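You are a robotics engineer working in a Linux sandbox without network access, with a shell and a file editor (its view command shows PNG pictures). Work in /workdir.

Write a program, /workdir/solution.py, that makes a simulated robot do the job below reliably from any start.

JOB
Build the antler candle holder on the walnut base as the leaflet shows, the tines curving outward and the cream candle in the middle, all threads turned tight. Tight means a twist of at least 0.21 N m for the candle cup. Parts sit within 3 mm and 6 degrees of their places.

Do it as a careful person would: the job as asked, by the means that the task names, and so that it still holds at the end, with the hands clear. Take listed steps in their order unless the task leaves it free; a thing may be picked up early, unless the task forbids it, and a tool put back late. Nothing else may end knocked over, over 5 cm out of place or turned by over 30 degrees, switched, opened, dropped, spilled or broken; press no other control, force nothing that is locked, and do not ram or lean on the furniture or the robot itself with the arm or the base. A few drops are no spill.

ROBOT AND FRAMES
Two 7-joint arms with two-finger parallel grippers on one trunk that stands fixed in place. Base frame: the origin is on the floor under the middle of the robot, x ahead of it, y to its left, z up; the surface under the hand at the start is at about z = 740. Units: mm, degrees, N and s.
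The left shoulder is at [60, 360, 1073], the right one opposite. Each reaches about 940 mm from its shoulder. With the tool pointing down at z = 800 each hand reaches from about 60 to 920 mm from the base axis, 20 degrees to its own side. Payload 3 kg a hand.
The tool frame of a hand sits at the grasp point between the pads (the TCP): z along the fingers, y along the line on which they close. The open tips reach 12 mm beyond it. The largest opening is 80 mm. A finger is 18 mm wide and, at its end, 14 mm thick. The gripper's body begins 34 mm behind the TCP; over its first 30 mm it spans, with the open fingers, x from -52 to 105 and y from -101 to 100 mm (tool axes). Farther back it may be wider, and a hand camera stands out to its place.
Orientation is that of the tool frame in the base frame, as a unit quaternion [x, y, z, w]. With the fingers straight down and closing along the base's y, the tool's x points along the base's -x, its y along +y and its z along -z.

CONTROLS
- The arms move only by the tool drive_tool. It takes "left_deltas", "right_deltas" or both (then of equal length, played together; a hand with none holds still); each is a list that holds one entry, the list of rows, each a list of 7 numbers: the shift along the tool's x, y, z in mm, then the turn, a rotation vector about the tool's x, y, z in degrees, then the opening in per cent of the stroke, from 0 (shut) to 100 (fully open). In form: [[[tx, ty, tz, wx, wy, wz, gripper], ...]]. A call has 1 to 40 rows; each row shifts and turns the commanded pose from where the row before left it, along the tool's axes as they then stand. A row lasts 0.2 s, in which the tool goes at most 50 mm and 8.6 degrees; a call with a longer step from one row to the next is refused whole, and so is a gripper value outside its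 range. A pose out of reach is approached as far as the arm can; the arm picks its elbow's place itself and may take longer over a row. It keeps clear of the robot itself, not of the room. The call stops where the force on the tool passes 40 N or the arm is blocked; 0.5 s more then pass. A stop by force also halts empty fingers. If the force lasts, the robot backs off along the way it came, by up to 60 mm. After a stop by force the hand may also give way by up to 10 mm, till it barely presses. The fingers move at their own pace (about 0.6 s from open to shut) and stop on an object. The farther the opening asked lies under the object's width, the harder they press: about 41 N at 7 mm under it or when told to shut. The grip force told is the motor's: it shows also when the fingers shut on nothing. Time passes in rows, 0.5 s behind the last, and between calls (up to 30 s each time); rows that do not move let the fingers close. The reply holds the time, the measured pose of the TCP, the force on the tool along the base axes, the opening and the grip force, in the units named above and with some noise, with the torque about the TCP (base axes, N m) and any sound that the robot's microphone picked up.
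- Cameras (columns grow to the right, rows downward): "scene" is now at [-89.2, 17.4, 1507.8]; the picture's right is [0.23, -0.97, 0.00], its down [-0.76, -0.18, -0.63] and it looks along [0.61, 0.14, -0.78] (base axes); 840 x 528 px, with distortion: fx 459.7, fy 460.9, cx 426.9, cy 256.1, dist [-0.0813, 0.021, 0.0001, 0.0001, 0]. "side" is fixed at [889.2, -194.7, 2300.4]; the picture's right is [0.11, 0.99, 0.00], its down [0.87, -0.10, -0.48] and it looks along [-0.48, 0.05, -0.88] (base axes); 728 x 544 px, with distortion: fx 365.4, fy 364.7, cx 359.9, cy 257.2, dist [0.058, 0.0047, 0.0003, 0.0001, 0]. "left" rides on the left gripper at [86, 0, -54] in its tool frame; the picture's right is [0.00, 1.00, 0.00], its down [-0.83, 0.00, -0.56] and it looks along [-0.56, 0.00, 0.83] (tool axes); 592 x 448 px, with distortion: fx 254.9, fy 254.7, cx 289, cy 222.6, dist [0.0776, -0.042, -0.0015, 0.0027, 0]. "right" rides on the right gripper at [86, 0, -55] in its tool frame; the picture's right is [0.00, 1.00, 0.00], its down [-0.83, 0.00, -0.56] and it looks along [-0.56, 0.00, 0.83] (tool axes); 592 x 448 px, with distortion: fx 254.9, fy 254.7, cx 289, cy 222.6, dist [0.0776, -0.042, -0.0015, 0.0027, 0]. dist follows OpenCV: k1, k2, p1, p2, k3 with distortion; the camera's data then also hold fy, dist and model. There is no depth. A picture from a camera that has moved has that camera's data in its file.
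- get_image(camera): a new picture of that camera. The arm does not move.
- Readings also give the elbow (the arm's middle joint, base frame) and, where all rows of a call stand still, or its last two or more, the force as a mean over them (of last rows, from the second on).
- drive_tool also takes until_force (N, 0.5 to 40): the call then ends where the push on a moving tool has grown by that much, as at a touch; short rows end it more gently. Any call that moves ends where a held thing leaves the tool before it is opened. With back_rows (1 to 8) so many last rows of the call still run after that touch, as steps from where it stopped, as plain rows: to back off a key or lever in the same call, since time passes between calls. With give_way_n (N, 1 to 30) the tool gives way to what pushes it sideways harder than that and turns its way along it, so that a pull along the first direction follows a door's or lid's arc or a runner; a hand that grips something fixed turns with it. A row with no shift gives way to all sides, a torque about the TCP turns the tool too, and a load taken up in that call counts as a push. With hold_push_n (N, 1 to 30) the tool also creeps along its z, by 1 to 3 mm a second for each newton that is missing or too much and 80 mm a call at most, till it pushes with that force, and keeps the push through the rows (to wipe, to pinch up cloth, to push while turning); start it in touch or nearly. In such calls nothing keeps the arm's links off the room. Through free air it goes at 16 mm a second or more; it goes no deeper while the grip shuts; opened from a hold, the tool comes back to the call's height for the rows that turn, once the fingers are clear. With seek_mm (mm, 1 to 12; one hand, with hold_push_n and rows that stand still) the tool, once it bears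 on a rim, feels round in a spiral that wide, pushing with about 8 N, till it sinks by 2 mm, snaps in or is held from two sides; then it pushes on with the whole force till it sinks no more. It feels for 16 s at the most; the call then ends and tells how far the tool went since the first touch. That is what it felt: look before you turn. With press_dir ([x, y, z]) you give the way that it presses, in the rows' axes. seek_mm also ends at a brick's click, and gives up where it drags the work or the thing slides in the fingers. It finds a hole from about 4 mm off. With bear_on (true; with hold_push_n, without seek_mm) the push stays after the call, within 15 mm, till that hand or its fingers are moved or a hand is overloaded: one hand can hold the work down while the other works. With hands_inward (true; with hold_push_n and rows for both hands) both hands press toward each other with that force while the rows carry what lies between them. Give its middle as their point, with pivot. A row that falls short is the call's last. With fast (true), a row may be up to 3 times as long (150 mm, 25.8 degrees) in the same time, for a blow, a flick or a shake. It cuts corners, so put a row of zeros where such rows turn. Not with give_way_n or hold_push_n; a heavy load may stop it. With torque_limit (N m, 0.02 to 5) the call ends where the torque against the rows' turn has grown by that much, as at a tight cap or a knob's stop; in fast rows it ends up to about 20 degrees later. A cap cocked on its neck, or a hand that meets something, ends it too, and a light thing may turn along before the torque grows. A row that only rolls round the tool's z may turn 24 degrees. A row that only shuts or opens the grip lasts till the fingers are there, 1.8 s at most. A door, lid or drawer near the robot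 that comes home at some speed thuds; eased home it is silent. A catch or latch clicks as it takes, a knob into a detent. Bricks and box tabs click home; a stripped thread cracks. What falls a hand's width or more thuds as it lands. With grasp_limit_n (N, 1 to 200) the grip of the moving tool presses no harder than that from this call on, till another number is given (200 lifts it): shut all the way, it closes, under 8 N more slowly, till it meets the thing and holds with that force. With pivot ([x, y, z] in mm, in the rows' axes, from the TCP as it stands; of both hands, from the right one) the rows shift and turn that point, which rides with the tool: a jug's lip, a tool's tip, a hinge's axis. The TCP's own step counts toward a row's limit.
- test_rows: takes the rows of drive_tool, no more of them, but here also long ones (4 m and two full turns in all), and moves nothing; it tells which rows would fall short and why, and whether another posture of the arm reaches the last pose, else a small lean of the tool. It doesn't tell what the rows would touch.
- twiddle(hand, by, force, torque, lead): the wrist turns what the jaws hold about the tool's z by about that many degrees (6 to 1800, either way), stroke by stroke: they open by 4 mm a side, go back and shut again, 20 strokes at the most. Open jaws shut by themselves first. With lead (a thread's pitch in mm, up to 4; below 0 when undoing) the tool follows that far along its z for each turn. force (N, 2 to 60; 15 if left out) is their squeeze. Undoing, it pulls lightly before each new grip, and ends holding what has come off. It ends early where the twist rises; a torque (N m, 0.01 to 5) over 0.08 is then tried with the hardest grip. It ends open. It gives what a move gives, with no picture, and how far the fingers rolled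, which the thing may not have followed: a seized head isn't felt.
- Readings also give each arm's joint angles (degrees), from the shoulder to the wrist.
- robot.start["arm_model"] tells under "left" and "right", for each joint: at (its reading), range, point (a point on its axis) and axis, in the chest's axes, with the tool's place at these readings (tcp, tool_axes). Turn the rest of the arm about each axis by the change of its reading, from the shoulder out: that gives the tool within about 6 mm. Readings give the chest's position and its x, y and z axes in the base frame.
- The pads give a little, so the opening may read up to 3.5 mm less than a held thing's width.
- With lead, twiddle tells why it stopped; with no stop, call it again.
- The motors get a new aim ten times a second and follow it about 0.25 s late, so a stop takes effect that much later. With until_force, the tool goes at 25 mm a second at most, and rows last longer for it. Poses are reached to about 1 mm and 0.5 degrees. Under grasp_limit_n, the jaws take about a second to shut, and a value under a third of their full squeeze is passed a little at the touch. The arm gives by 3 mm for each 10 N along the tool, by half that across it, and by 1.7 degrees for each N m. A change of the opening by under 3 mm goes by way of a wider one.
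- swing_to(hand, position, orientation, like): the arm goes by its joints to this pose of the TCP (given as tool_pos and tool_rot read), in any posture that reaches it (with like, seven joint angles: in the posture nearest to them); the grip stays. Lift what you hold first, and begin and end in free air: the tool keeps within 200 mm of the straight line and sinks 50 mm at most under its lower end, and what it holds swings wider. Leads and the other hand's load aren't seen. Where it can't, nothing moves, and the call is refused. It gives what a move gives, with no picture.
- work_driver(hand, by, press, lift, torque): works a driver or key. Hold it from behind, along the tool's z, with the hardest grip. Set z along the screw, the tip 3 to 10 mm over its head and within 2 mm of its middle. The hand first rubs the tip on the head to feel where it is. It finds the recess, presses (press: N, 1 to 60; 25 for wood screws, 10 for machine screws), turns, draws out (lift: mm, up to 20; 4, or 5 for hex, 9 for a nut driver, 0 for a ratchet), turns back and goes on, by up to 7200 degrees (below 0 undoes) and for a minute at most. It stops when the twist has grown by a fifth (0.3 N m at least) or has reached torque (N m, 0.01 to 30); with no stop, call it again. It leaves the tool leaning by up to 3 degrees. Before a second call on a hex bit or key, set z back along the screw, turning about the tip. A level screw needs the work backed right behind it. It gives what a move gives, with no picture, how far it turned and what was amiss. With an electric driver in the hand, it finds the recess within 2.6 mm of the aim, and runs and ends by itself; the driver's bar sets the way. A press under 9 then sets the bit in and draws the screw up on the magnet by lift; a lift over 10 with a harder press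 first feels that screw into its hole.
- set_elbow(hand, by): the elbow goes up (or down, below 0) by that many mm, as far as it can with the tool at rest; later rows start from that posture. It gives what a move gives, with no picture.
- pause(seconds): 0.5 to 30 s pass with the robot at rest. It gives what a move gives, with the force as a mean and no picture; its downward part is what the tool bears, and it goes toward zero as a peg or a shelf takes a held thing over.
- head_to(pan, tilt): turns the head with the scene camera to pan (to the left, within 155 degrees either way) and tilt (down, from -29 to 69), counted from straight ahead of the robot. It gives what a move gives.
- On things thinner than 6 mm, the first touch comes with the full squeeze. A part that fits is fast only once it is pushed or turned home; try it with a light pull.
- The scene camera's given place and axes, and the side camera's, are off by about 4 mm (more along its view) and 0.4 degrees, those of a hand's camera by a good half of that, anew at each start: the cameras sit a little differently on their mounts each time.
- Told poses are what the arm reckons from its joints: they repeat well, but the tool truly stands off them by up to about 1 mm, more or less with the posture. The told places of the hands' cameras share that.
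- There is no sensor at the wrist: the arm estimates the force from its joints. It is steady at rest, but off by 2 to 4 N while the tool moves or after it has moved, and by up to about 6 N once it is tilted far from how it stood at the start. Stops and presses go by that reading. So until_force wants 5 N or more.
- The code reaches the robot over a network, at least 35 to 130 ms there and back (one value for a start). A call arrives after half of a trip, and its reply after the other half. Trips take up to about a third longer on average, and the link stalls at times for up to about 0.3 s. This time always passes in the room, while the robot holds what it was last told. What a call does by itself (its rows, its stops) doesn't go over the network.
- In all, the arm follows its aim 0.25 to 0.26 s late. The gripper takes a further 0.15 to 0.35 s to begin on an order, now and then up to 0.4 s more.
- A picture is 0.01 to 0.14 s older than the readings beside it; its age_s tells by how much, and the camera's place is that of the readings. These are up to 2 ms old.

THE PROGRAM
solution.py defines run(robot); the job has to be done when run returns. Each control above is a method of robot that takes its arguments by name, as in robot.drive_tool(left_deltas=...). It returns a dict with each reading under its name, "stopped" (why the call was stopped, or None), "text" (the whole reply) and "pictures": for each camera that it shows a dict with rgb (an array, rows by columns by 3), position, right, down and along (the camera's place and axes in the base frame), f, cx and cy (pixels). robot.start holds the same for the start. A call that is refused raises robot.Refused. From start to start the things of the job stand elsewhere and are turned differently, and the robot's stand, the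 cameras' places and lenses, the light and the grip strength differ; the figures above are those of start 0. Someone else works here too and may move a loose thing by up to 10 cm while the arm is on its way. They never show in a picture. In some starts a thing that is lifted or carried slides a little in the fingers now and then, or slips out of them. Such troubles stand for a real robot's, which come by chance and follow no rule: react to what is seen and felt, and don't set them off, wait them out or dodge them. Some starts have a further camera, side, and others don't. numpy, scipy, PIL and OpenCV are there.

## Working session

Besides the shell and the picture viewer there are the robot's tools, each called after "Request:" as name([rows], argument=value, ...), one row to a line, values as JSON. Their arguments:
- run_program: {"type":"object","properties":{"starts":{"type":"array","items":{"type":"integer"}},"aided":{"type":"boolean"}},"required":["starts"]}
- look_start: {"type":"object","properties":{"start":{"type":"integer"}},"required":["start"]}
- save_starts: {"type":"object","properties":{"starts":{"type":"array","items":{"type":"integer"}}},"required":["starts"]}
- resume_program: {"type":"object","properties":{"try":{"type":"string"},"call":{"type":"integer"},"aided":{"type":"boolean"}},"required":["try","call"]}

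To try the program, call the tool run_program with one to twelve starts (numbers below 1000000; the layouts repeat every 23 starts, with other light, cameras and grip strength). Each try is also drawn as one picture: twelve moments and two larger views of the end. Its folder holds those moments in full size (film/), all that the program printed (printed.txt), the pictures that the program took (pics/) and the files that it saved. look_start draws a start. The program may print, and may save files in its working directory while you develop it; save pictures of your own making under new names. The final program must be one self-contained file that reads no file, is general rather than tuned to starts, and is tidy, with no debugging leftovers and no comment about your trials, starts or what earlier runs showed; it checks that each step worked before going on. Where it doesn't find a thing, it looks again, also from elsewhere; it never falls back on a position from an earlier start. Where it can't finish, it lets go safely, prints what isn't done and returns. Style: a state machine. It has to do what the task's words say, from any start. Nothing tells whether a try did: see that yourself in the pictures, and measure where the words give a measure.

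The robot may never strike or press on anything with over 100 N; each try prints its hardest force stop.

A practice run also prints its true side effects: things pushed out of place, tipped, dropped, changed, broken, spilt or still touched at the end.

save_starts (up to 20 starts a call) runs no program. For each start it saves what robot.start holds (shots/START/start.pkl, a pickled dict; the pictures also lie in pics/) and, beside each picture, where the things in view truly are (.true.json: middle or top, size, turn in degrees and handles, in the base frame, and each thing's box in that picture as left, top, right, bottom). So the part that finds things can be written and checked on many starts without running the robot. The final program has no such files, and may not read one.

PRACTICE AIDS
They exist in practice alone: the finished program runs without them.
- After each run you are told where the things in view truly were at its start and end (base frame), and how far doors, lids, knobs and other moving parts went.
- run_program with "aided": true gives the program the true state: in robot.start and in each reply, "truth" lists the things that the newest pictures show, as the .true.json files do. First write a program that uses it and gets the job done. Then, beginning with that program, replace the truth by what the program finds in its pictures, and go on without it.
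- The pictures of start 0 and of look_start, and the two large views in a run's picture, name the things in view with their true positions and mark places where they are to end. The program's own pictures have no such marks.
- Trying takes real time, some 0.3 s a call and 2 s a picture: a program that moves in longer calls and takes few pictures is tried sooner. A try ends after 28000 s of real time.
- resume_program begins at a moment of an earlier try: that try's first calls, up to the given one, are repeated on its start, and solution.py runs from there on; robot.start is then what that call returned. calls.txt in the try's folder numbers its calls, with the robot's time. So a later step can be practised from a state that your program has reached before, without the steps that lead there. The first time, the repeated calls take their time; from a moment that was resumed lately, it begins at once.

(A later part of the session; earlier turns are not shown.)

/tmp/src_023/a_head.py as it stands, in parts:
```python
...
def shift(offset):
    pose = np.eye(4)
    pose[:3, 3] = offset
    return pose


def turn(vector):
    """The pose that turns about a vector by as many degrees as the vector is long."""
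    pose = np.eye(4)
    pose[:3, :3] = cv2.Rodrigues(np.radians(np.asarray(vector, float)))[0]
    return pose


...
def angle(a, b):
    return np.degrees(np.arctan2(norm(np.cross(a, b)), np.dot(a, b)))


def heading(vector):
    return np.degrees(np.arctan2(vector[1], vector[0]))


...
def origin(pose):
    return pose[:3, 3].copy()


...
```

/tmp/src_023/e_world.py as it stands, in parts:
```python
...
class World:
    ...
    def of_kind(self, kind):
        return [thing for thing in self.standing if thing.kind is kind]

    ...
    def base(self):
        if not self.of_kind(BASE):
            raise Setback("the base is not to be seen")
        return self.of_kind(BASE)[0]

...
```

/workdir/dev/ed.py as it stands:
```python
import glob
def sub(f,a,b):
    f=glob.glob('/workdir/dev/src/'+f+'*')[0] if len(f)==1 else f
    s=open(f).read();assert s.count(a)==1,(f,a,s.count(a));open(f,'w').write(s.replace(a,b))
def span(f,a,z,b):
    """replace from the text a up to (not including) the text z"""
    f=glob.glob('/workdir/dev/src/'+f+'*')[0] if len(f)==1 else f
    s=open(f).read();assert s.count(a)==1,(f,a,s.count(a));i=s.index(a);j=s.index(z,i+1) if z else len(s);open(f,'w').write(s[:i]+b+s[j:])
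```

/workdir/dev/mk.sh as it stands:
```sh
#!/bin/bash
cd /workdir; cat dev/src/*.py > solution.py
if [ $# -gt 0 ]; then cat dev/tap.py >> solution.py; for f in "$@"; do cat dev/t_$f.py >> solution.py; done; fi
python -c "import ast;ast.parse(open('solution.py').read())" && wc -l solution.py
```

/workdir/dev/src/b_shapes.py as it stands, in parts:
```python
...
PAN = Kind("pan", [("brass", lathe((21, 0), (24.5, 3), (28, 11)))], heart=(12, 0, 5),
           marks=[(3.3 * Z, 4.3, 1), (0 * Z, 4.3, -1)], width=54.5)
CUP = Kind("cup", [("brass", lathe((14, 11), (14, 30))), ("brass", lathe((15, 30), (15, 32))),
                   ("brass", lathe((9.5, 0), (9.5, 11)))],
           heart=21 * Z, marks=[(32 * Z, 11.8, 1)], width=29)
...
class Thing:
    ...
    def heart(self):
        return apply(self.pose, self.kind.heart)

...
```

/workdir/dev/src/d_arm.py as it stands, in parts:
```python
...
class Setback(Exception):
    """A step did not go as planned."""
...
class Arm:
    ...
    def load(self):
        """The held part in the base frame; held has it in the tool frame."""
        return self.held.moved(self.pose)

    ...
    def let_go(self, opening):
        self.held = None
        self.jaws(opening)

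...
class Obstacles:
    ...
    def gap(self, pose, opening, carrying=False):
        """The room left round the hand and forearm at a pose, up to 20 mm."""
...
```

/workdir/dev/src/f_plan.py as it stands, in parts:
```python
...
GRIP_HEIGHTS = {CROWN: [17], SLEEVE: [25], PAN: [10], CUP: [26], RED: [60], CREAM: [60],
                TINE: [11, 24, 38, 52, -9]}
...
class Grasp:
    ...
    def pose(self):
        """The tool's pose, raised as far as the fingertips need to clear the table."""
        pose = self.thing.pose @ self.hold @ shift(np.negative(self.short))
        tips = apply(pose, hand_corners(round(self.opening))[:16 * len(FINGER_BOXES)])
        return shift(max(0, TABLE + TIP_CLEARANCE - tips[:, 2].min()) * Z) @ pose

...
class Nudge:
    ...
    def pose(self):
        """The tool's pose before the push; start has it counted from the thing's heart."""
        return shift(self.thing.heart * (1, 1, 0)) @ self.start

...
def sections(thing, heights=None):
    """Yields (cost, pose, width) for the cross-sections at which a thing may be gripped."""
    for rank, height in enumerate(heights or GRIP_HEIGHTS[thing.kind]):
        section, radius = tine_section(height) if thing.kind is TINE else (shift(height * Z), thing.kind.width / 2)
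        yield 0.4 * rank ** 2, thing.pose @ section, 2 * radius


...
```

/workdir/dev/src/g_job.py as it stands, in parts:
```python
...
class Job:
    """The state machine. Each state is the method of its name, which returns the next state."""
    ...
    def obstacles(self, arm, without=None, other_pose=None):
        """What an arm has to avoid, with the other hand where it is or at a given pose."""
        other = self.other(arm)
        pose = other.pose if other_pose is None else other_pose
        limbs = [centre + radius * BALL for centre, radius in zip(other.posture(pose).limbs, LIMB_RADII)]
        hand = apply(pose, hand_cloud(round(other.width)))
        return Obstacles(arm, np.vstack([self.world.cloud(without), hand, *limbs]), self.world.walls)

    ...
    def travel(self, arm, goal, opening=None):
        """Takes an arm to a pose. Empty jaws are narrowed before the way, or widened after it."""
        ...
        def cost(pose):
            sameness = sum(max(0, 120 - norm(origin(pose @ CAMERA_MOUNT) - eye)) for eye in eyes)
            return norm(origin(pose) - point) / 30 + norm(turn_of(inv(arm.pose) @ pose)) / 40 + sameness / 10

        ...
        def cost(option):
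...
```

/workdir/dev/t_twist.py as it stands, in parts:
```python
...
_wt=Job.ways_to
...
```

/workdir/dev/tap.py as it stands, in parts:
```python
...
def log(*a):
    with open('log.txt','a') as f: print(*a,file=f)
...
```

```bash
cd /workdir/dev; python - <<'E'
from ed import *
sub('f','''    for rank, height in enumerate(heights or GRIP_HEIGHTS[thing.kind]):''','''    if thing.kind is PAN and thing.fallen:
        heights = [PAN.height / 2]
    for rank, height in enumerate(heights or GRIP_HEIGHTS[thing.kind]):''')
E
cat > s8.py <<'E'
import glob,pickle,numpy as np
for f in sorted(glob.glob('/workdir/runs/0*_start*/rec.pkl')):
    try: st,rec=pickle.load(open(f,'rb'))
    except Exception: continue
    for i,(a,k,r) in enumerate(rec):
        if a=='get_image' or i==0:continue
        p=[x[2] for x in rec[:i] if x[0]!='get_image']
        if not p: continue
        for h in('left','right'):
            if r[h+'_gripper_width']<2.5 and p[-1][h+'_gripper_width']>5 and p[-1][h+'_gripper_force']>15:
                g=max(q for q,x in enumerate(p) if x[h+'_gripper_force']<3)+1
                print(f.split('/')[-2],i+1,h[0],a[:5],'w',p[-1][h+'_gripper_width'],'pick',np.round(p[g][h+'_tool_pos']),'from',np.round(p[-1][h+'_tool_pos']),'to',np.round(r[h+'_tool_pos']),'dt %.1f-%.1f'%(p[-1]['t']-p[g]['t'],r['t']-p[g]['t']),(r['stopped'] or '')[:18])
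E
python s8.py
```

```text
013_start10 60 l drive w 30.2 pick [718.  50. 765.] from [718.  50. 765.] to [718.  50. 820.] dt 0.0-2.2 stopped in row 5 (
016_start10 586 l drive w 20.9 pick [669. 419. 804.] from [669. 419. 804.] to [669. 420. 855.] dt 0.0-2.2 stopped in row 8 (
016_start10 628 l swing w 16.3 pick [697. 554. 758.] from [493. 440. 811.] to [382. 200. 812.] dt 5.5-13.3 stopped (left hand
017_start21 72 l drive w 16.8 pick [342. 483. 755.] from [342. 483. 755.] to [351. 482. 808.] dt 0.0-1.6 
017_start22 360 r drive w 16.5 pick [349. 120. 753.] from [349. 120. 753.] to [349. 120. 808.] dt 0.0-1.7 
017_start8 162 r drive w 16.8 pick [ 490. -100.  753.] from [ 638. -124. 1073.] to [ 631. -119. 1076.] dt 21.1-22.7 stopped in row 4 (
018_start25 57 l swing w 30.5 pick [617. 135. 764.] from [617. 135. 820.] to [495. 167. 868.] dt 1.5-5.0 stopped (left hand
018_start25 82 l drive w 29.2 pick [722.  75. 765.] from [722.  75. 765.] to [722.  75. 820.] dt 0.0-1.5 
018_start25 513 l drive w 11.9 pick [634.  76. 894.] from [700.  83. 853.] to [700.  83. 808.] dt 72.7-75.8 stopped in row 13 
018_start25 698 l swing w 9.7 pick [455. 474. 755.] from [454. 465. 869.] to [456. 464. 870.] dt 5.7-6.6 stopped (left hand
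018_start30 41 l swing w 30.7 pick [ 609. -108.  764.] from [ 609. -109.  820.] to [629.  20. 863.] dt 1.6-3.9 stopped (left hand
018_start33 153 l drive w 29.5 pick [730. 185. 767.] from [730. 185. 767.] to [729. 184. 822.] dt 0.0-1.6 
018_start33 584 r drive w 16.6 pick [408.  96. 754.] from [408.  96. 754.] to [408.  96. 808.] dt 0.0-1.6 
018_start36 38 l swing w 46.2 pick [460. -79. 757.] from [460. -79. 812.] to [496. -60. 828.] dt 1.6-4.1 stopped (left hand
018_start36 219 l swing w 54.6 pick [452.  -6. 754.] from [453.  -6. 808.] to [531.  93. 875.] dt 1.5-5.4 stopped (left hand
018_start36 262 l drive w 29.6 pick [679. -63. 766.] from [679. -63. 766.] to [679. -63. 821.] dt 0.0-1.6 
021_start50 23 r drive w 46.4 pick [802.  -1. 756.] from [802.  -1. 756.] to [798.  -3. 811.] dt 0.0-2.2 stopped in row 5 (
021_start52 190 r drive w 53.2 pick [ 748. -159.  756.] from [ 748. -159.  756.] to [ 746. -156.  810.] dt 0.0-2.5 stopped in row 5 (
021_start55 56 l drive w 30.0 pick [ 515. -207.  766.] from [ 515. -207.  766.] to [ 515. -207.  820.] dt 0.0-2.2 stopped in row 5 (
021_start60 365 l swing w 11.2 pick [553.  74. 955.] from [515.  55. 883.] to [477.  51. 872.] dt 24.4-27.7 stopped (left hand
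021_start60 636 r swing w 16.5 pick [417. -38. 753.] from [417. -39. 808.] to [480. -40. 930.] dt 1.6-5.5 stopped (right han
021_start60 717 l swing w 19.3 pick [671. 369. 805.] from [640. -59. 915.] to [576. -69. 924.] dt 14.4-16.4 stopped (left hand
021_start64 23 l drive w 47.1 pick [ 528. -210.  756.] from [ 528. -210.  756.] to [ 528. -210.  811.] dt 0.0-2.3 stopped in row 5 (
021_start64 575 l drive w 16.5 pick [616. 494. 757.] from [560. -40. 837.] to [560. -40. 777.] dt 9.4-14.4 stopped in row 23 
022_start69 40 l drive w 46.4 pick [461. -19. 757.] from [461. -19. 757.] to [461. -19. 811.] dt 0.0-2.2 stopped in row 5 (
022_start69 65 l drive w 46.6 pick [460. -17. 758.] from [460. -17. 758.] to [460. -17. 812.] dt 0.0-2.3 stopped in row 5 (
022_start69 500 r swing w 16.8 pick [469.  -1. 754.] from [469.  -2. 809.] to [504. -31. 827.] dt 1.6-5.3 stopped (right han
022_start71 76 l drive w 30.0 pick [ 508. -140.  765.] from [ 508. -140.  765.] to [ 508. -140.  820.] dt 0.0-1.6 
022_start74 551 l drive w 28.8 pick [787. 499. 757.] from [786. 497. 758.] to [786. 498. 792.] dt 0.7-2.1 stopped in row 5 (
023_start100 237 l drive w 54.6 pick [429. -39. 754.] from [429. -39. 754.] to [429. -39. 809.] dt 0.0-2.2 stopped in row 5 (
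023_start98 234 l drive w 29.4 pick [744. 322. 766.] from [743. 322. 820.] to [743. 203. 821.] dt 1.6-4.7 stopped in row 6 (
024_start83 62 l swing w 29.3 pick [740. 294. 766.] from [740. 294. 877.] to [721. 110. 878.] dt 4.0-6.7 stopped (left hand
```

```bash
cd /workdir/dev; cat > t_drop.py <<'E'

DROP={};_pk=Job.pick;_wt=Job.ways_to
def pick(s):
    nx=_pk(s);arm=s.arm;k=s.seats[0].kind
    if k in DROP or arm.held.kind is not k: return nx
    rng=np.random.default_rng(int(abs(arm.pose[:3,3].sum())*1000));p=arm.aim;seat=origin(s.world.base.pose@s.seats[0].pose);ob=s.obstacles(arm)
    for i in range(60):
        goal=shift(rng.uniform(0,.75)*(seat-origin(p))*(1,1,0)+rng.uniform(10,60)*Z)@p@turn(rng.uniform(15,65)*(1-i/80)*Y)
        if ob.cost([(goal,70)])<8 and ob.gap(goal,70,True)>15:break
    else: return nx
    s.travel(arm,goal);DROP[k]=[t.heart for t in s.world.of_kind(k)];log('    DROP',k.name,origin(goal));arm.let_go(min(80,arm.width+25));s.robot.pause(seconds=1)
    raise Setback('dropped '+k.name)
def ways_to(s,things):
    k=s.seats[0].kind
    if k in DROP: things=[t for t in things if all(norm(t.heart-h)>12 for h in DROP[k])]
    elif k is CUP and things:
        c=[t['centre'] for r in [s.robot.start]+[r[2] for r in s.robot.rec] for t in r.get('truth',[]) if 'cup' in t['name']][-1]
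        things=[min(things,key=lambda t:norm(t.heart-c))]
    log('    known',[(t.heart.round().tolist(),round(angle(t.axis,Z)),round(heading(t.axis))) for t in things])
    return _wt(s,things)
Job.pick=pick;Job.ways_to=ways_to
E
echo '{"most":14,"real":3300,"only":[0,1,4,7,10,14]}' > cfg.json; ./mk.sh full drop; (timeout 500 python m6.py 3 10 > /tmp/a1 2>&1 & timeout 500 python m6.py 8 16 > /tmp/a2 2>&1; wait); cat /tmp/a1 /tmp/a2 | cut -c1-250
```

```text
2366 solution.py
All done.
3 ey 383 sim 722 cpu 42 {'CHOO': 10, 'PICK': 9, 'SET_': 9} sle:r15 pan:r15 tin:l tin:l15 tin:l32o19 tin:l3o15
All done.
10 ey 412 sim 665 cpu 36 {'PICK': 8} cup:r tin:l15 tin:l15 tin:lo36 tin:l14o7g5
All done.
8 ey 398 sim 732 cpu 50 {'CHOO': 12, 'PICK': 8, 'SET_': 17} sle:r15 pan:r pan:r15 tin:r tin:l tin:l16o31 NUDGEtin:l33g2 tin:l4o26
All done.
16 ey 373 sim 759 cpu 55 {'CHOO': 18, 'PICK': 11, 'SET_': 11, 'MOUN': 8} cro:r15 sle:r pan:r15 cup:r tin:r45 tin:l9o12 NUDGEtin:l18g3 tin:lg6
```

Request:
run_program(starts=[23,24,26,27,29,32,33,34,35,37,40,43], aided=true)

```text
start 23: the program ran to its end; ended at 770 s after 445 calls; force stops 0; side effects: none; picture: runs/025_start23/film.png
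truly, at the start (base frame, mm): walnut base middle [624.0, 117.0, 797.0], turned -90.0 degrees; knobbly antler crown middle [744.0, -186.0, 753.0], turned 103.0 degrees; antler sleeve middle [761.0, 120.0, 757.0], turned -1.0 degrees; drip pan middle [540.0, -114.0, 745.0], turned -68.0 degrees; candle middle [669.0, 370.0, 783.0], turned 90.0 degrees; antler sleeve middle [866.0, -157.0, 757.0], turned 159.0 degrees; drip pan middle [353.0, -5.0, 745.0], turned 91.0 degrees; candle middle [599.0, 370.0, 783.0], turned 90.0 degrees; antler sleeve middle [543.0, -212.0, 757.0], turned -150.0 degrees; drip pan middle [498.0, 72.0, 745.0], turned 77.0 degrees; candle middle [923.0, 381.0, 778.0], turned 170.0 degrees; antler tine middle [486.0, 199.0, 746.0], turned -89.0 degrees; antler tine middle [519.0, 495.0, 746.0], turned -129.0 degrees; antler tine middle [746.0, 249.0, 746.0], turned -127.0 degrees; antler tine middle [803.0, 291.0, 746.0], turned -142.0 degrees; candle cup middle [393.0, 188.0, 756.0], turned -50.0 degrees
truly, at the end (base frame, mm): walnut base middle [626.0, 118.0, 797.0], turned -91.0 degrees; knobbly antler crown middle [626.0, 117.0, 793.0], turned 1.0 degrees; antler sleeve middle [625.0, 18.0, 797.0], turned 112.0 degrees; drip pan middle [624.0, 17.0, 819.0], turned -172.0 degrees; candle middle [625.0, 17.0, 870.0], turned -101.0 degrees; antler sleeve middle [866.0, -157.0, 757.0], turned 159.0 degrees; drip pan middle [353.0, -5.0, 745.0], turned 91.0 degrees; candle middle [599.0, 370.0, 783.0], turned 90.0 degrees; antler sleeve middle [543.0, -212.0, 757.0], turned -150.0 degrees; drip pan middle [498.0, 72.0, 745.0], turned 77.0 degrees; candle middle [923.0, 381.0, 778.0], turned 170.0 degrees; antler tine middle [665.0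, 67.0, 809.0], turned -90.0 degrees; antler tine middle [519.0, 495.0, 746.0], turned -129.0 degrees; antler tine middle [746.0, 249.0, 746.0], turned -121.0 degrees; antler tine middle [803.0, 291.0, 746.0], turned -142.0 degrees; candle cup middle [625.0, 18.0, 833.0], turned -73.0 degrees
call 29 PICK: dropped crown
call 78 PICK: dropped sleeve
call 151 PICK: the sleeve slipped out of the fingers
call 152 SURVEY: stopped (left hand): the held thing left the tool; the commanded pose is now the measured one
call 198 PICK: dropped pan
call 243 PICK: dropped cup
call 328 PICK: dropped tine
call 390 PICK: dropped red candle
All done.
real 1359

start 24: the program ran to its end; ended at 343 s after 185 calls; force stops 0; side effects: none; picture: runs/025_start24/film.png
truly, at the start (base frame, mm): walnut base middle [611.0, 105.0, 797.0], turned -90.0 degrees; knobbly antler crown middle [664.0, -183.0, 753.0], turned -119.0 degrees; antler sleeve middle [701.0, -32.0, 757.0], turned 78.0 degrees; drip pan middle [474.0, 181.0, 745.0], turned 73.0 degrees; candle middle [679.0, 383.0, 783.0], turned 85.0 degrees; antler sleeve middle [755.0, -4.0, 757.0], turned 69.0 degrees; drip pan middle [450.0, -149.0, 745.0], turned 24.0 degrees; candle middle [609.0, 389.0, 783.0], turned 85.0 degrees; antler sleeve middle [716.0, 58.0, 757.0], turned 129.0 degrees; drip pan middle [906.0, -179.0, 745.0], turned 23.0 degrees; candle middle [748.0, 377.0, 783.0], turned 85.0 degrees; antler tine middle [607.0, 319.0, 746.0], turned 66.0 degrees; antler tine middle [389.0, 232.0, 746.0], turned 175.0 degrees; antler tine middle [712.0, 465.0, 793.0], turned -180.0 degrees; antler tine middle [811.0, 490.0, 746.0], turned 35.0 degrees; candle cup middle [391.0, 319.0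, 756.0], turned -137.0 degrees
truly, at the end (base frame, mm): walnut base middle [611.0, 105.0, 797.0], turned -90.0 degrees; knobbly antler crown middle [646.0, -138.0, 763.0], turned 167.0 degrees; antler sleeve middle [701.0, -32.0, 757.0], turned 78.0 degrees; drip pan middle [474.0, 181.0, 745.0], turned 73.0 degrees; candle middle [679.0, 383.0, 783.0], turned 85.0 degrees; antler sleeve middle [755.0, -4.0, 757.0], turned 69.0 degrees; drip pan middle [450.0, -149.0, 745.0], turned 24.0 degrees; candle middle [609.0, 389.0, 783.0], turned 85.0 degrees; antler sleeve middle [716.0, 58.0, 757.0], turned 129.0 degrees; drip pan middle [906.0, -179.0, 745.0], turned 23.0 degrees; candle middle [748.0, 377.0, 783.0], turned 85.0 degrees; antler tine middle [607.0, 319.0, 746.0], turned 66.0 degrees; antler tine middle [389.0, 232.0, 746.0], turned 175.0 degrees; antler tine middle [712.0, 465.0, 793.0], turned -180.0 degrees; antler tine middle [811.0, 490.0, 746.0], turned 35.0 degrees; candle cup middle [391.0, 319.0, 756.0], turned -137.0 degrees
call 26 PICK: dropped crown
call 103 SEEK: no crown is to be had
call 182 SEEK: no crown is to be had
Not done: crown, sleeve, pan, cup, tine, red candle
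real 644

start 26: the program ran to its end; ended at 893 s after 499 calls; force stops 0; side effects: none; picture: runs/025_start26/film.png
truly, at the start (base frame, mm): walnut base middle [624.0, 117.0, 797.0], turned -90.0 degrees; knobbly antler crown middle [632.0, -181.0, 753.0], turned -26.0 degrees; antler sleeve middle [512.0, 17.0, 757.0], turned -47.0 degrees; drip pan middle [488.0, -91.0, 745.0], turned -134.0 degrees; candle middle [616.0, 334.0, 783.0], turned 90.0 degrees; antler sleeve middle [746.0, -24.0, 757.0], turned -48.0 degrees; drip pan middle [800.0, -137.0, 745.0], turned -104.0 degrees; candle middle [546.0, 334.0, 783.0], turned 90.0 degrees; antler sleeve middle [717.0, -210.0, 757.0], turned -113.0 degrees; drip pan middle [697.0, -102.0, 745.0], turned 168.0 degrees; candle middle [741.0, 277.0, 778.0], turned -160.0 degrees; antler tine middle [459.0, 477.0, 746.0], turned -101.0 degrees; antler tine middle [530.0, 243.0, 746.0], turned -144.0 degrees; antler tine middle [864.0, 428.0, 746.0], turned -51.0 degrees; antler tine middle [726.0, 497.0, 746.0], turned -11.0 degrees; candle cup middle [765.0, 118.0, 756.0], turned -73.0 degrees
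truly, at the end (base frame, mm): walnut base middle [623.0, 116.0, 797.0], turned -91.0 degrees; knobbly antler crown middle [623.0, 116.0, 793.0], turned -126.0 degrees; antler sleeve middle [622.0, 16.0, 797.0], turned -83.0 degrees; drip pan middle [622.0, 16.0, 819.0], turned -74.0 degrees; candle middle [622.0, 17.0, 870.0], turned -76.0 degrees; antler sleeve middle [746.0, -24.0, 757.0], turned -48.0 degrees; drip pan middle [800.0, -137.0, 745.0], turned -104.0 degrees; candle middle [546.0, 334.0, 783.0], turned 90.0 degrees; antler sleeve middle [717.0, -210.0, 757.0], turned -113.0 degrees; drip pan middle [698.0, -102.0, 745.0], turned 168.0 degrees; candle middle [741.0, 277.0, 778.0], turned -160.0 degrees; antler tine middle [459.0, 477.0, 746.0], turned -101.0 degrees; antler tine middle [530.0, 243.0, 746.0], turned -144.0 degrees; antler tine middle [864.0, 428.0, 746.0], turned -51.0 degrees; antler tine middle [661.0, 66.0, 809.0], turned -90.0 degrees; candle cup middle [622.0, 16.0, 833.0], turned 175.0 degrees
call 26 PICK: dropped crown
call 78 PICK: dropped sleeve
call 168 PICK: dropped pan
call 218 PICK: dropped cup
call 328 PICK: dropped tine
call 417 PICK: dropped red candle
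All done.
real 1588

start 27: the program ran to its end; ended at 330 s after 166 calls; force stops 0; side effects: none; picture: runs/025_start27/film.png
truly, at the start (base frame, mm): walnut base middle [678.0, 142.0, 797.0], turned -90.0 degrees; knobbly antler crown middle [802.0, -1.0, 753.0], turned -63.0 degrees; antler sleeve middle [509.0, -89.0, 757.0], turned -175.0 degrees; drip pan middle [520.0, 81.0, 745.0], turned 141.0 degrees; candle middle [704.0, 343.0, 783.0], turned 93.0 degrees; antler sleeve middle [853.0, -231.0, 757.0], turned -75.0 degrees; drip pan middle [452.0, -241.0, 745.0], turned -113.0 degrees; candle middle [635.0, 339.0, 783.0], turned 93.0 degrees; antler sleeve middle [716.0, -57.0, 757.0], turned -137.0 degrees; drip pan middle [621.0, -170.0, 745.0], turned -20.0 degrees; candle middle [746.0, 487.0, 778.0], turned 45.0 degrees; antler tine middle [498.0, 197.0, 746.0], turned -73.0 degrees; antler tine middle [531.0, 167.0, 746.0], turned 90.0 degrees; antler tine middle [830.0, 326.0, 755.0], turned 133.0 degrees; antler tine middle [902.0, 417.0, 746.0], turned -7.0 degrees; candle cup middle [529.0, 275.0, 756.0], turned 80.0 degrees
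truly, at the end (base frame, mm): walnut base middle [678.0, 142.0, 797.0], turned -90.0 degrees; knobbly antler crown middle [852.0, 5.0, 761.0], turned -121.0 degrees; antler sleeve middle [509.0, -89.0, 757.0], turned -175.0 degrees; drip pan middle [520.0, 81.0, 745.0], turned 141.0 degrees; candle middle [704.0, 343.0, 783.0], turned 93.0 degrees; antler sleeve middle [853.0, -231.0, 757.0], turned -75.0 degrees; drip pan middle [452.0, -241.0, 745.0], turned -113.0 degrees; candle middle [635.0, 339.0, 783.0], turned 93.0 degrees; antler sleeve middle [716.0, -57.0, 757.0], turned -137.0 degrees; drip pan middle [621.0, -170.0, 745.0], turned -20.0 degrees; candle middle [746.0, 487.0, 778.0], turned 45.0 degrees; antler tine middle [498.0, 197.0, 746.0], turned -73.0 degrees; antler tine middle [531.0, 167.0, 746.0], turned 90.0 degrees; antler tine middle [830.0, 326.0, 755.0], turned 133.0 degrees; antler tine middle [902.0, 417.0, 746.0], turned -7.0 degrees; candle cup middle [529.0, 275.0, 756.0], turned 80.0 degrees
call 26 PICK: dropped crown
call 99 SEEK: no crown is to be had
Not done: crown, sleeve, pan, cup, tine, red candle
real 624

start 29: the program ran to its end; ended at 912 s after 481 calls; force stops 0; side effects: none; picture: runs/025_start29/film.png
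truly, at the start (base frame, mm): walnut base middle [646.0, 130.0, 797.0], turned -97.0 degrees; knobbly antler crown middle [726.0, -145.0, 753.0], turned 122.0 degrees; antler sleeve middle [750.0, 102.0, 757.0], turned -8.0 degrees; drip pan middle [486.0, 65.0, 745.0], turned 85.0 degrees; candle middle [565.0, 445.0, 783.0], turned 77.0 degrees; antler sleeve middle [745.0, -75.0, 757.0], turned -178.0 degrees; drip pan middle [374.0, -115.0, 745.0], turned -38.0 degrees; candle middle [497.0, 460.0, 783.0], turned 77.0 degrees; antler sleeve middle [493.0, -104.0, 757.0], turned 5.0 degrees; drip pan middle [826.0, -161.0, 745.0], turned 134.0 degrees; candle middle [634.0, 430.0, 783.0], turned 77.0 degrees; antler tine middle [477.0, 269.0, 746.0], turned -108.0 degrees; antler tine middle [564.0, 133.0, 746.0], turned -171.0 degrees; antler tine middle [865.0, 390.0, 746.0], turned -42.0 degrees; antler tine middle [788.0, 482.0, 746.0], turned 21.0 degrees; candle cup middle [743.0, 323.0, 756.0], turned -132.0 degrees
truly, at the end (base frame, mm): walnut base middle [645.0, 130.0, 797.0], turned -98.0 degrees; knobbly antler crown middle [646.0, 130.0, 793.0], turned 14.0 degrees; antler sleeve middle [361.0, 2.0, 757.0], turned 68.0 degrees; drip pan middle [633.0, 31.0, 819.0], turned -135.0 degrees; candle middle [565.0, 445.0, 783.0], turned 77.0 degrees; antler sleeve middle [745.0, -75.0, 757.0], turned -178.0 degrees; drip pan middle [374.0, -115.0, 745.0], turned -38.0 degrees; candle middle [497.0, 460.0, 783.0], turned 77.0 degrees; antler sleeve middle [633.0, 31.0, 797.0], turned -71.0 degrees; drip pan middle [826.0, -161.0, 745.0], turned 134.0 degrees; candle middle [632.0, 31.0, 870.0], turned -53.0 degrees; antler tine middle [677.0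, 75.0, 809.0], turned -97.0 degrees; antler tine middle [564.0, 131.0, 746.0], turned -167.0 degrees; antler tine middle [865.0, 390.0, 746.0], turned -42.0 degrees; antler tine middle [788.0, 482.0, 746.0], turned 21.0 degrees; candle cup middle [704.0, 230.0, 796.0], turned -132.0 degrees
call 28 PICK: dropped crown
call 83 PICK: dropped sleeve
call 130 PICK: dropped pan
call 224 PICK: dropped cup
call 343 PICK: dropped tine
call 404 PICK: dropped red candle
All done.
real 1802

start 32: the program ran to its end; ended at 282 s after 146 calls; force stops 0; side effects: none; picture: runs/025_start32/film.png
truly, at the start (base frame, mm): walnut base middle [646.0, 104.0, 797.0], turned -89.0 degrees; knobbly antler crown middle [688.0, -108.0, 753.0], turned -13.0 degrees; antler sleeve middle [514.0, -206.0, 757.0], turned -115.0 degrees; drip pan middle [434.0, 107.0, 745.0], turned 145.0 degrees; candle middle [669.0, 370.0, 783.0], turned 90.0 degrees; antler sleeve middle [378.0, 28.0, 757.0], turned -110.0 degrees; drip pan middle [613.0, -89.0, 745.0], turned 84.0 degrees; candle middle [599.0, 370.0, 783.0], turned 90.0 degrees; antler sleeve middle [769.0, 142.0, 757.0], turned 121.0 degrees; drip pan middle [464.0, 0.0, 745.0], turned -131.0 degrees; candle middle [840.0, 495.0, 778.0], turned 30.0 degrees; antler tine middle [513.0, 411.0, 746.0], turned -155.0 degrees; antler tine middle [761.0, 225.0, 746.0], turned -61.0 degrees; antler tine middle [698.0, 439.0, 793.0], turned 0.0 degrees; antler tine middle [723.0, 499.0, 746.0], turned 17.0 degrees; candle cup middle [479.0, 288.0, 756.0], turned 29.0 degrees
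truly, at the end (base frame, mm): walnut base middle [646.0, 104.0, 797.0], turned -89.0 degrees; knobbly antler crown middle [647.0, 54.0, 793.0], turned -16.0 degrees; antler sleeve middle [514.0, -206.0, 757.0], turned -115.0 degrees; drip pan middle [434.0, 107.0, 745.0], turned 145.0 degrees; candle middle [669.0, 370.0, 783.0], turned 90.0 degrees; antler sleeve middle [378.0, 28.0, 757.0], turned -110.0 degrees; drip pan middle [613.0, -89.0, 745.0], turned 84.0 degrees; candle middle [599.0, 370.0, 783.0], turned 90.0 degrees; antler sleeve middle [769.0, 142.0, 757.0], turned 121.0 degrees; drip pan middle [464.0, 0.0, 745.0], turned -131.0 degrees; candle middle [840.0, 495.0, 778.0], turned 30.0 degrees; antler tine middle [513.0, 411.0, 746.0], turned -155.0 degrees; antler tine middle [761.0, 225.0, 746.0], turned -61.0 degrees; antler tine middle [698.0, 439.0, 793.0], turned 0.0 degrees; antler tine middle [723.0, 499.0, 746.0], turned 17.0 degrees; candle cup middle [479.0, 288.0, 756.0], turned 29.0 degrees
call 27 PICK: dropped crown
call 85 SEEK: no crown is to be had
call 144 SEEK: no crown is to be had
Not done: crown, sleeve, pan, cup, tine, red candle
real 562

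start 33: the program ran to its end; ended at 1090 s after 577 calls; force stops 0; side effects: none; picture: runs/025_start33/film.png
truly, at the start (base frame, mm): walnut base middle [618.0, 165.0, 797.0], turned -91.0 degrees; knobbly antler crown middle [699.0, -100.0, 753.0], turned -26.0 degrees; antler sleeve middle [567.0, -48.0, 757.0], turned -110.0 degrees; drip pan middle [614.0, -160.0, 745.0], turned -18.0 degrees; candle middle [669.0, 420.0, 783.0], turned 90.0 degrees; antler sleeve middle [715.0, -22.0, 757.0], turned 32.0 degrees; drip pan middle [475.0, -47.0, 745.0], turned 30.0 degrees; candle middle [599.0, 420.0, 783.0], turned 90.0 degrees; antler sleeve middle [718.0, 49.0, 757.0], turned 4.0 degrees; drip pan middle [499.0, 168.0, 745.0], turned 161.0 degrees; candle middle [739.0, 420.0, 783.0], turned 90.0 degrees; antler tine middle [494.0, 338.0, 746.0], turned 91.0 degrees; antler tine middle [696.0, 545.0, 746.0], turned 88.0 degrees; antler tine middle [733.0, 318.0, 746.0], turned 12.0 degrees; antler tine middle [798.0, 351.0, 746.0], turned -47.0 degrees; candle cup middle [729.0, 184.0, 756.0], turned -169.0 degrees
truly, at the end (base frame, mm): walnut base middle [619.0, 166.0, 797.0], turned -91.0 degrees; knobbly antler crown middle [619.0, 166.0, 793.0], turned 109.0 degrees; antler sleeve middle [617.0, 67.0, 797.0], turned -171.0 degrees; drip pan middle [614.0, -160.0, 745.0], turned -18.0 degrees; candle middle [680.0, 375.0, 751.0], turned -71.0 degrees; antler sleeve middle [715.0, -22.0, 757.0], turned 32.0 degrees; drip pan middle [618.0, 66.0, 819.0], turned -151.0 degrees; candle middle [599.0, 420.0, 783.0], turned 90.0 degrees; antler sleeve middle [724.0, 42.0, 757.0], turned 7.0 degrees; drip pan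 middle [499.0, 168.0, 745.0], turned 161.0 degrees; candle middle [617.0, 66.0, 870.0], turned -93.0 degrees; antler tine middle [657.0, 116.0, 809.0], turned -91.0 degrees; antler tine middle [696.0, 545.0, 746.0], turned 88.0 degrees; antler tine middle [733.0, 318.0, 746.0], turned 13.0 degrees; antler tine middle [798.0, 351.0, 746.0], turned -47.0 degrees; candle cup middle [617.0, 66.0, 833.0], turned -152.0 degrees
call 28 PICK: dropped crown
call 61 PICK: the crown slipped out of the fingers
call 149 PICK: dropped sleeve
call 256 PICK: dropped pan
call 301 PICK: dropped cup
call 441 PICK: dropped tine
call 517 PICK: dropped red candle
All done.
real 2120

start 34: the program ran to its end; ended at 953 s after 536 calls; force stops 0; side effects: none; picture: runs/025_start34/film.png
truly, at the start (base frame, mm): walnut base middle [624.0, 217.0, 797.0], turned -90.0 degrees; knobbly antler crown middle [382.0, 50.0, 753.0], turned -160.0 degrees; antler sleeve middle [547.0, -106.0, 757.0], turned 18.0 degrees; drip pan middle [472.0, -15.0, 745.0], turned -15.0 degrees; candle middle [775.0, 376.0, 778.0], turned 19.0 degrees; antler sleeve middle [757.0, 63.0, 757.0], turned 73.0 degrees; drip pan middle [497.0, 223.0, 745.0], turned 141.0 degrees; candle middle [421.0, 431.0, 778.0], turned 9.0 degrees; antler sleeve middle [735.0, 9.0, 757.0], turned -80.0 degrees; drip pan middle [669.0, -40.0, 745.0], turned -8.0 degrees; candle middle [904.0, 528.0, 778.0], turned -152.0 degrees; antler tine middle [458.0, 544.0, 746.0], turned 86.0 degrees; antler tine middle [427.0, 337.0, 746.0], turned -9.0 degrees; antler tine middle [677.0, 619.0, 746.0], turned 73.0 degrees; antler tine middle [814.0, 602.0, 746.0], turned 32.0 degrees; candle cup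 middle [788.0, 320.0, 756.0], turned -32.0 degrees
truly, at the end (base frame, mm): walnut base middle [623.0, 217.0, 797.0], turned -91.0 degrees; knobbly antler crown middle [623.0, 218.0, 793.0], turned 18.0 degrees; antler sleeve middle [622.0, 117.0, 797.0], turned -7.0 degrees; drip pan middle [472.0, -15.0, 745.0], turned -15.0 degrees; candle middle [622.0, 117.0, 870.0], turned 78.0 degrees; antler sleeve middle [757.0, 63.0, 757.0], turned 73.0 degrees; drip pan middle [497.0, 223.0, 745.0], turned 141.0 degrees; candle middle [421.0, 431.0, 778.0], turned 9.0 degrees; antler sleeve middle [735.0, 9.0, 757.0], turned -80.0 degrees; drip pan middle [622.0, 117.0, 819.0], turned -84.0 degrees; candle middle [904.0, 528.0, 778.0], turned -152.0 degrees; antler tine middle [458.0, 544.0, 746.0], turned 86.0 degrees; antler tine middle [661.0, 167.0, 809.0], turned -90.0 degrees; antler tine middle [677.0, 619.0, 746.0], turned 73.0 degrees; antler tine middle [814.0, 602.0, 746.0], turned 32.0 degrees; candle cup middle [622.0, 117.0, 833.0], turned -49.0 degrees
call 28 PICK: dropped crown
call 84 PICK: dropped sleeve
call 171 PICK: dropped pan
call 223 PICK: dropped cup
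call 367 PICK: dropped tine
call 452 PICK: dropped red candle
All done.
real 1654

start 35: the program ran to its end; ended at 1060 s after 570 calls; force stops 0; side effects: none; picture: runs/025_start35/film.png
truly, at the start (base frame, mm): walnut base middle [596.0, 84.0, 797.0], turned -85.0 degrees; knobbly antler crown middle [748.0, -157.0, 753.0], turned -143.0 degrees; antler sleeve middle [401.0, 29.0, 757.0], turned 37.0 degrees; drip pan middle [456.0, 132.0, 745.0], turned 179.0 degrees; candle middle [669.0, 370.0, 783.0], turned 90.0 degrees; antler sleeve middle [692.0, 79.0, 757.0], turned 94.0 degrees; drip pan middle [752.0, -44.0, 745.0], turned -84.0 degrees; candle middle [599.0, 370.0, 783.0], turned 90.0 degrees; antler sleeve middle [494.0, 17.0, 757.0], turned 64.0 degrees; drip pan middle [615.0, -183.0, 745.0], turned -111.0 degrees; candle middle [739.0, 370.0, 783.0], turned 90.0 degrees; antler tine middle [616.0, 282.0, 746.0], turned -85.0 degrees; antler tine middle [520.0, 406.0, 746.0], turned -74.0 degrees; antler tine middle [726.0, 526.0, 746.0], turned 59.0 degrees; antler tine middle [755.0, 319.0, 746.0], turned -107.0 degrees; candle cup middle [913.0, 365.0, 756.0], turned -95.0 degrees
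truly, at the end (base frame, mm): walnut base middle [594.0, 84.0, 797.0], turned -86.0 degrees; knobbly antler crown middle [595.0, 84.0, 793.0], turned 39.0 degrees; antler sleeve middle [401.0, 29.0, 757.0], turned 37.0 degrees; drip pan middle [456.0, 132.0, 745.0], turned 179.0 degrees; candle middle [601.0, -15.0, 870.0], turned -164.0 degrees; antler sleeve middle [601.0, -16.0, 797.0], turned 156.0 degrees; drip pan middle [752.0, -44.0, 745.0], turned -84.0 degrees; candle middle [599.0, 370.0, 783.0], turned 90.0 degrees; antler sleeve middle [494.0, 17.0, 757.0], turned 64.0 degrees; drip pan middle [601.0, -16.0, 819.0], turned 176.0 degrees; candle middle [739.0, 370.0, 783.0], turned 90.0 degrees; antler tine middle [622.0, 281.0, 746.0], turned -68.0 degrees; antler tine middle [636.0, 38.0, 809.0], turned -84.0 degrees; antler tine middle [726.0, 526.0, 746.0], turned 59.0 degrees; antler tine middle [755.0, 319.0, 746.0], turned -107.0 degrees; candle cup middle [601.0, -15.0, 833.0], turned -81.0 degrees
call 29 PICK: dropped crown
call 96 PICK: dropped sleeve
call 186 PICK: dropped pan
call 236 PICK: dropped cup
call 377 PICK: dropped tine
call 487 PICK: dropped red candle
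All done.
real 1902

start 37: the program ran to its end; ended at 830 s after 472 calls; force stops 0; side effects: none; picture: runs/025_start37/film.png
truly, at the start (base frame, mm): walnut base middle [648.0, 106.0, 797.0], turned -89.0 degrees; knobbly antler crown middle [803.0, -203.0, 753.0], turned -106.0 degrees; antler sleeve middle [520.0, -212.0, 757.0], turned 114.0 degrees; drip pan middle [695.0, -94.0, 745.0], turned -35.0 degrees; candle middle [669.0, 370.0, 783.0], turned 90.0 degrees; antler sleeve middle [468.0, 49.0, 757.0], turned 123.0 degrees; drip pan middle [597.0, -139.0, 745.0], turned 21.0 degrees; candle middle [541.0, 247.0, 778.0], turned 125.0 degrees; antler sleeve middle [546.0, 39.0, 757.0], turned -30.0 degrees; drip pan middle [505.0, -146.0, 745.0], turned -88.0 degrees; candle middle [788.0, 506.0, 778.0], turned -84.0 degrees; antler tine middle [479.0, 454.0, 746.0], turned 74.0 degrees; antler tine middle [474.0, 118.0, 746.0], turned -102.0 degrees; antler tine middle [703.0, 529.0, 746.0], turned -90.0 degrees; antler tine middle [815.0, 422.0, 746.0], turned 174.0 degrees; candle cup middle [740.0, 294.0, 756.0], turned -160.0 degrees
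truly, at the end (base frame, mm): walnut base middle [649.0, 105.0, 797.0], turned -89.0 degrees; knobbly antler crown middle [649.0, 105.0, 793.0], turned 9.0 degrees; antler sleeve middle [650.0, 5.0, 797.0], turned 107.0 degrees; drip pan middle [695.0, -94.0, 745.0], turned -35.0 degrees; candle middle [650.0, 5.0, 870.0], turned 92.0 degrees; antler sleeve middle [468.0, 49.0, 757.0], turned 123.0 degrees; drip pan middle [650.0, 6.0, 819.0], turned -68.0 degrees; candle middle [541.0, 247.0, 778.0], turned 125.0 degrees; antler sleeve middle [546.0, 39.0, 757.0], turned -30.0 degrees; drip pan middle [505.0, -146.0, 745.0], turned -88.0 degrees; candle middle [788.0, 506.0, 778.0], turned -84.0 degrees; antler tine middle [479.0, 454.0, 746.0], turned 74.0 degrees; antler tine middle [688.0, 56.0, 809.0], turned -89.0 degrees; antler tine middle [703.0, 529.0, 746.0], turned -90.0 degrees; antler tine middle [815.0, 422.0, 746.0], turned 174.0 degrees; candle cup middle [711.0, 215.0, 755.0], turned 179.0 degrees
call 27 PICK: dropped crown
call 108 PICK: dropped sleeve
call 156 PICK: dropped pan
call 203 PICK: dropped cup
call 244 PICK: the fingers met something on the way to the cup
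call 329 PICK: dropped tine
call 393 PICK: dropped red candle
All done.
real 1457

start 40: the program ran to its end; ended at 323 s after 173 calls; force stops 0; side effects: none; picture: runs/025_start40/film.png
truly, at the start (base frame, mm): walnut base middle [597.0, 196.0, 797.0], turned -174.0 degrees; knobbly antler crown middle [782.0, -61.0, 753.0], turned 106.0 degrees; antler sleeve middle [822.0, -153.0, 757.0], turned 13.0 degrees; drip pan middle [647.0, -14.0, 745.0], turned -6.0 degrees; candle middle [719.0, 420.0, 783.0], turned 90.0 degrees; antler sleeve middle [900.0, -115.0, 757.0], turned -62.0 degrees; drip pan middle [630.0, 78.0, 745.0], turned 49.0 degrees; candle middle [649.0, 420.0, 783.0], turned 90.0 degrees; antler sleeve middle [678.0, -127.0, 757.0], turned -128.0 degrees; drip pan middle [778.0, 76.0, 745.0], turned -54.0 degrees; candle middle [789.0, 420.0, 783.0], turned 90.0 degrees; antler tine middle [408.0, 397.0, 746.0], turned 52.0 degrees; antler tine middle [525.0, 515.0, 746.0], turned -119.0 degrees; antler tine middle [793.0, 560.0, 746.0], turned 138.0 degrees; antler tine middle [906.0, 455.0, 746.0], turned 122.0 degrees; candle cup middle [605.0, 339.0, 756.0], turned 31.0 degrees
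truly, at the end (base frame, mm): walnut base middle [597.0, 196.0, 797.0], turned -174.0 degrees; knobbly antler crown middle [688.0, 113.0, 763.0], turned 124.0 degrees; antler sleeve middle [822.0, -153.0, 757.0], turned 13.0 degrees; drip pan middle [647.0, -14.0, 745.0], turned -6.0 degrees; candle middle [719.0, 420.0, 783.0], turned 90.0 degrees; antler sleeve middle [900.0, -115.0, 757.0], turned -62.0 degrees; drip pan middle [622.0, 75.0, 745.0], turned 38.0 degrees; candle middle [649.0, 420.0, 783.0], turned 90.0 degrees; antler sleeve middle [678.0, -127.0, 757.0], turned -128.0 degrees; drip pan middle [778.0, 76.0, 745.0], turned -54.0 degrees; candle middle [789.0, 420.0, 783.0], turned 90.0 degrees; antler tine middle [408.0, 397.0, 746.0], turned 52.0 degrees; antler tine middle [525.0, 515.0, 746.0], turned -119.0 degrees; antler tine middle [906.0, 455.0, 746.0], turned 122.0 degrees; candle cup middle [605.0, 339.0, 756.0], turned 31.0 degrees; candle cup middle [792.0, 259.0, 756.0], turned 148.0 degrees
call 24 PICK: the crown slipped out of the fingers
call 52 PICK: dropped crown
call 114 SEEK: no crown is to be had
Not done: crown, sleeve, pan, cup, tine, red candle
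real 633

start 43: the program ran to its end; ended at 358 s after 180 calls; force stops 0; side effects: none; picture: runs/025_start43/film.png
truly, at the start (base frame, mm): walnut base middle [631.0, 164.0, 797.0], turned -4.0 degrees; knobbly antler crown middle [633.0, -141.0, 753.0], turned -164.0 degrees; antler sleeve middle [705.0, -93.0, 757.0], turned 48.0 degrees; drip pan middle [489.0, -11.0, 745.0], turned 22.0 degrees; candle middle [608.0, 401.0, 783.0], turned 106.0 degrees; antler sleeve middle [774.0, -73.0, 757.0], turned -170.0 degrees; drip pan middle [625.0, -28.0, 745.0], turned 152.0 degrees; candle middle [691.0, 267.0, 778.0], turned 124.0 degrees; antler sleeve middle [764.0, -146.0, 757.0], turned -26.0 degrees; drip pan middle [421.0, -116.0, 745.0], turned -139.0 degrees; candle middle [675.0, 420.0, 783.0], turned 106.0 degrees; antler tine middle [467.0, 322.0, 750.0], turned -92.0 degrees; antler tine middle [512.0, 281.0, 746.0], turned 72.0 degrees; antler tine middle [712.0, 518.0, 754.0], turned -94.0 degrees; antler tine middle [828.0, 465.0, 746.0], turned 140.0 degrees; candle cup middle [704.0, -21.0, 756.0], turned 169.0 degrees
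truly, at the end (base frame, mm): walnut base middle [631.0, 164.0, 797.0], turned -4.0 degrees; knobbly antler crown middle [622.0, -35.0, 756.0], turned 170.0 degrees; antler sleeve middle [705.0, -93.0, 757.0], turned 48.0 degrees; drip pan middle [489.0, -11.0, 745.0], turned 22.0 degrees; candle middle [608.0, 401.0, 783.0], turned 106.0 degrees; antler sleeve middle [774.0, -73.0, 757.0], turned -170.0 degrees; drip pan middle [622.0, -35.0, 745.0], turned 151.0 degrees; candle middle [691.0, 267.0, 778.0], turned 124.0 degrees; antler sleeve middle [764.0, -146.0, 757.0], turned -26.0 degrees; drip pan middle [421.0, -116.0, 745.0], turned -139.0 degrees; candle middle [675.0, 420.0, 783.0], turned 106.0 degrees; antler tine middle [467.0, 322.0, 750.0], turned -92.0 degrees; antler tine middle [512.0, 281.0, 746.0], turned 72.0 degrees; antler tine middle [712.0, 518.0, 754.0], turned -94.0 degrees; antler tine middle [828.0, 465.0, 746.0], turned 140.0 degrees; candle cup middle [704.0, -21.0, 756.0], turned 169.0 degrees
call 26 PICK: dropped crown
call 98 SEEK: no crown is to be had
call 179 SEEK: no crown is to be had
Not done: crown, sleeve, pan, cup, tine, red candle
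real 633
```

```bash
cd /workdir; ls; ls dev; wc -l dev/src/*; cat dev/mk.sh; cd dev; python s6.py 025 2>&1 | tail -20
```

```text
dev
pics
runs
shots
solution.py
start0
v
ba.py
c1.py
c2.py
cfg.json
chk.py
chk2.py
core.py
core0.py
e1.py
e2.py
e3.py
e4.py
e5.py
e6.py
ed.py
g1.py
g2.py
g3.py
g4.py
geo.py
hard.py
hard2.py
lg.sh
m1.py
m10.py
m2.py
m3.py
m4.py
m5.py
m6.py
m7.py
m8.py
m9.py
mk.sh
mont.py
n1.py
n10.py
n11.py
n12.py
n2.py
n3.py
n4.py
n5.py
n6.py
n7.py
n8.py
n9.py
p1.py
p10.py
p11.py
p12.py
p2.py
p3.py
p4.py
p5.py
p6.py
p7.py
p8.py
p9.py
q1.py
q10.py
q11.py
q12.py
q13.py
q14.py
q2.py
q3.py
q4.py
q5.py
q6.py
q7.py
q8.py
q9.py
replay.py
s1.py
s2.py
s3.py
s4.py
s5.py
s6.py
s7.py
s8.py
src
t_drop.py
t_far.py
t_full.py
t_survey.py
t_swing.py
t_twist.py
t_wall.py
tap.py
tr.py
why.py
xlib.py
   118 dev/src/a_head.py
   126 dev/src/b_shapes.py
   304 dev/src/c_vision.py
   481 dev/src/d_arm.py
   244 dev/src/e_world.py
   364 dev/src/f_plan.py
   601 dev/src/g_job.py
  2238 total
#!/bin/bash
cd /workdir; cat dev/src/*.py > solution.py
if [ $# -gt 0 ]; then cat dev/tap.py >> solution.py; for f in "$@"; do cat dev/t_$f.py >> solution.py; done; fi
python -c "import ast;ast.parse(open('solution.py').read())" && wc -l solution.py
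t23 14 L 15 | F12 tool 10.6 cup 15>24 T 0.05>-0.20 g33
t26 14 L 14 | F13 tool 11.3 cup 14>17 T -0.05>-0.02 g40
t33 14 L 12 | F- tool 25.0 cup 12>23 T -0.28>-0.01 g27 | p20 tool 18.0 cup 24>24 T -0.11>-0.19 g27
t34 14 L 13 | F9 tool 7.1 cup 12>16 T 0.05>0.11 g28
t35 14 L 15 | F- tool 24.9 cup 15>23 T 0.07>0.39 g28 | p2 tool 0.6 cup 24>24 T 0.25>-0.21 g28
```

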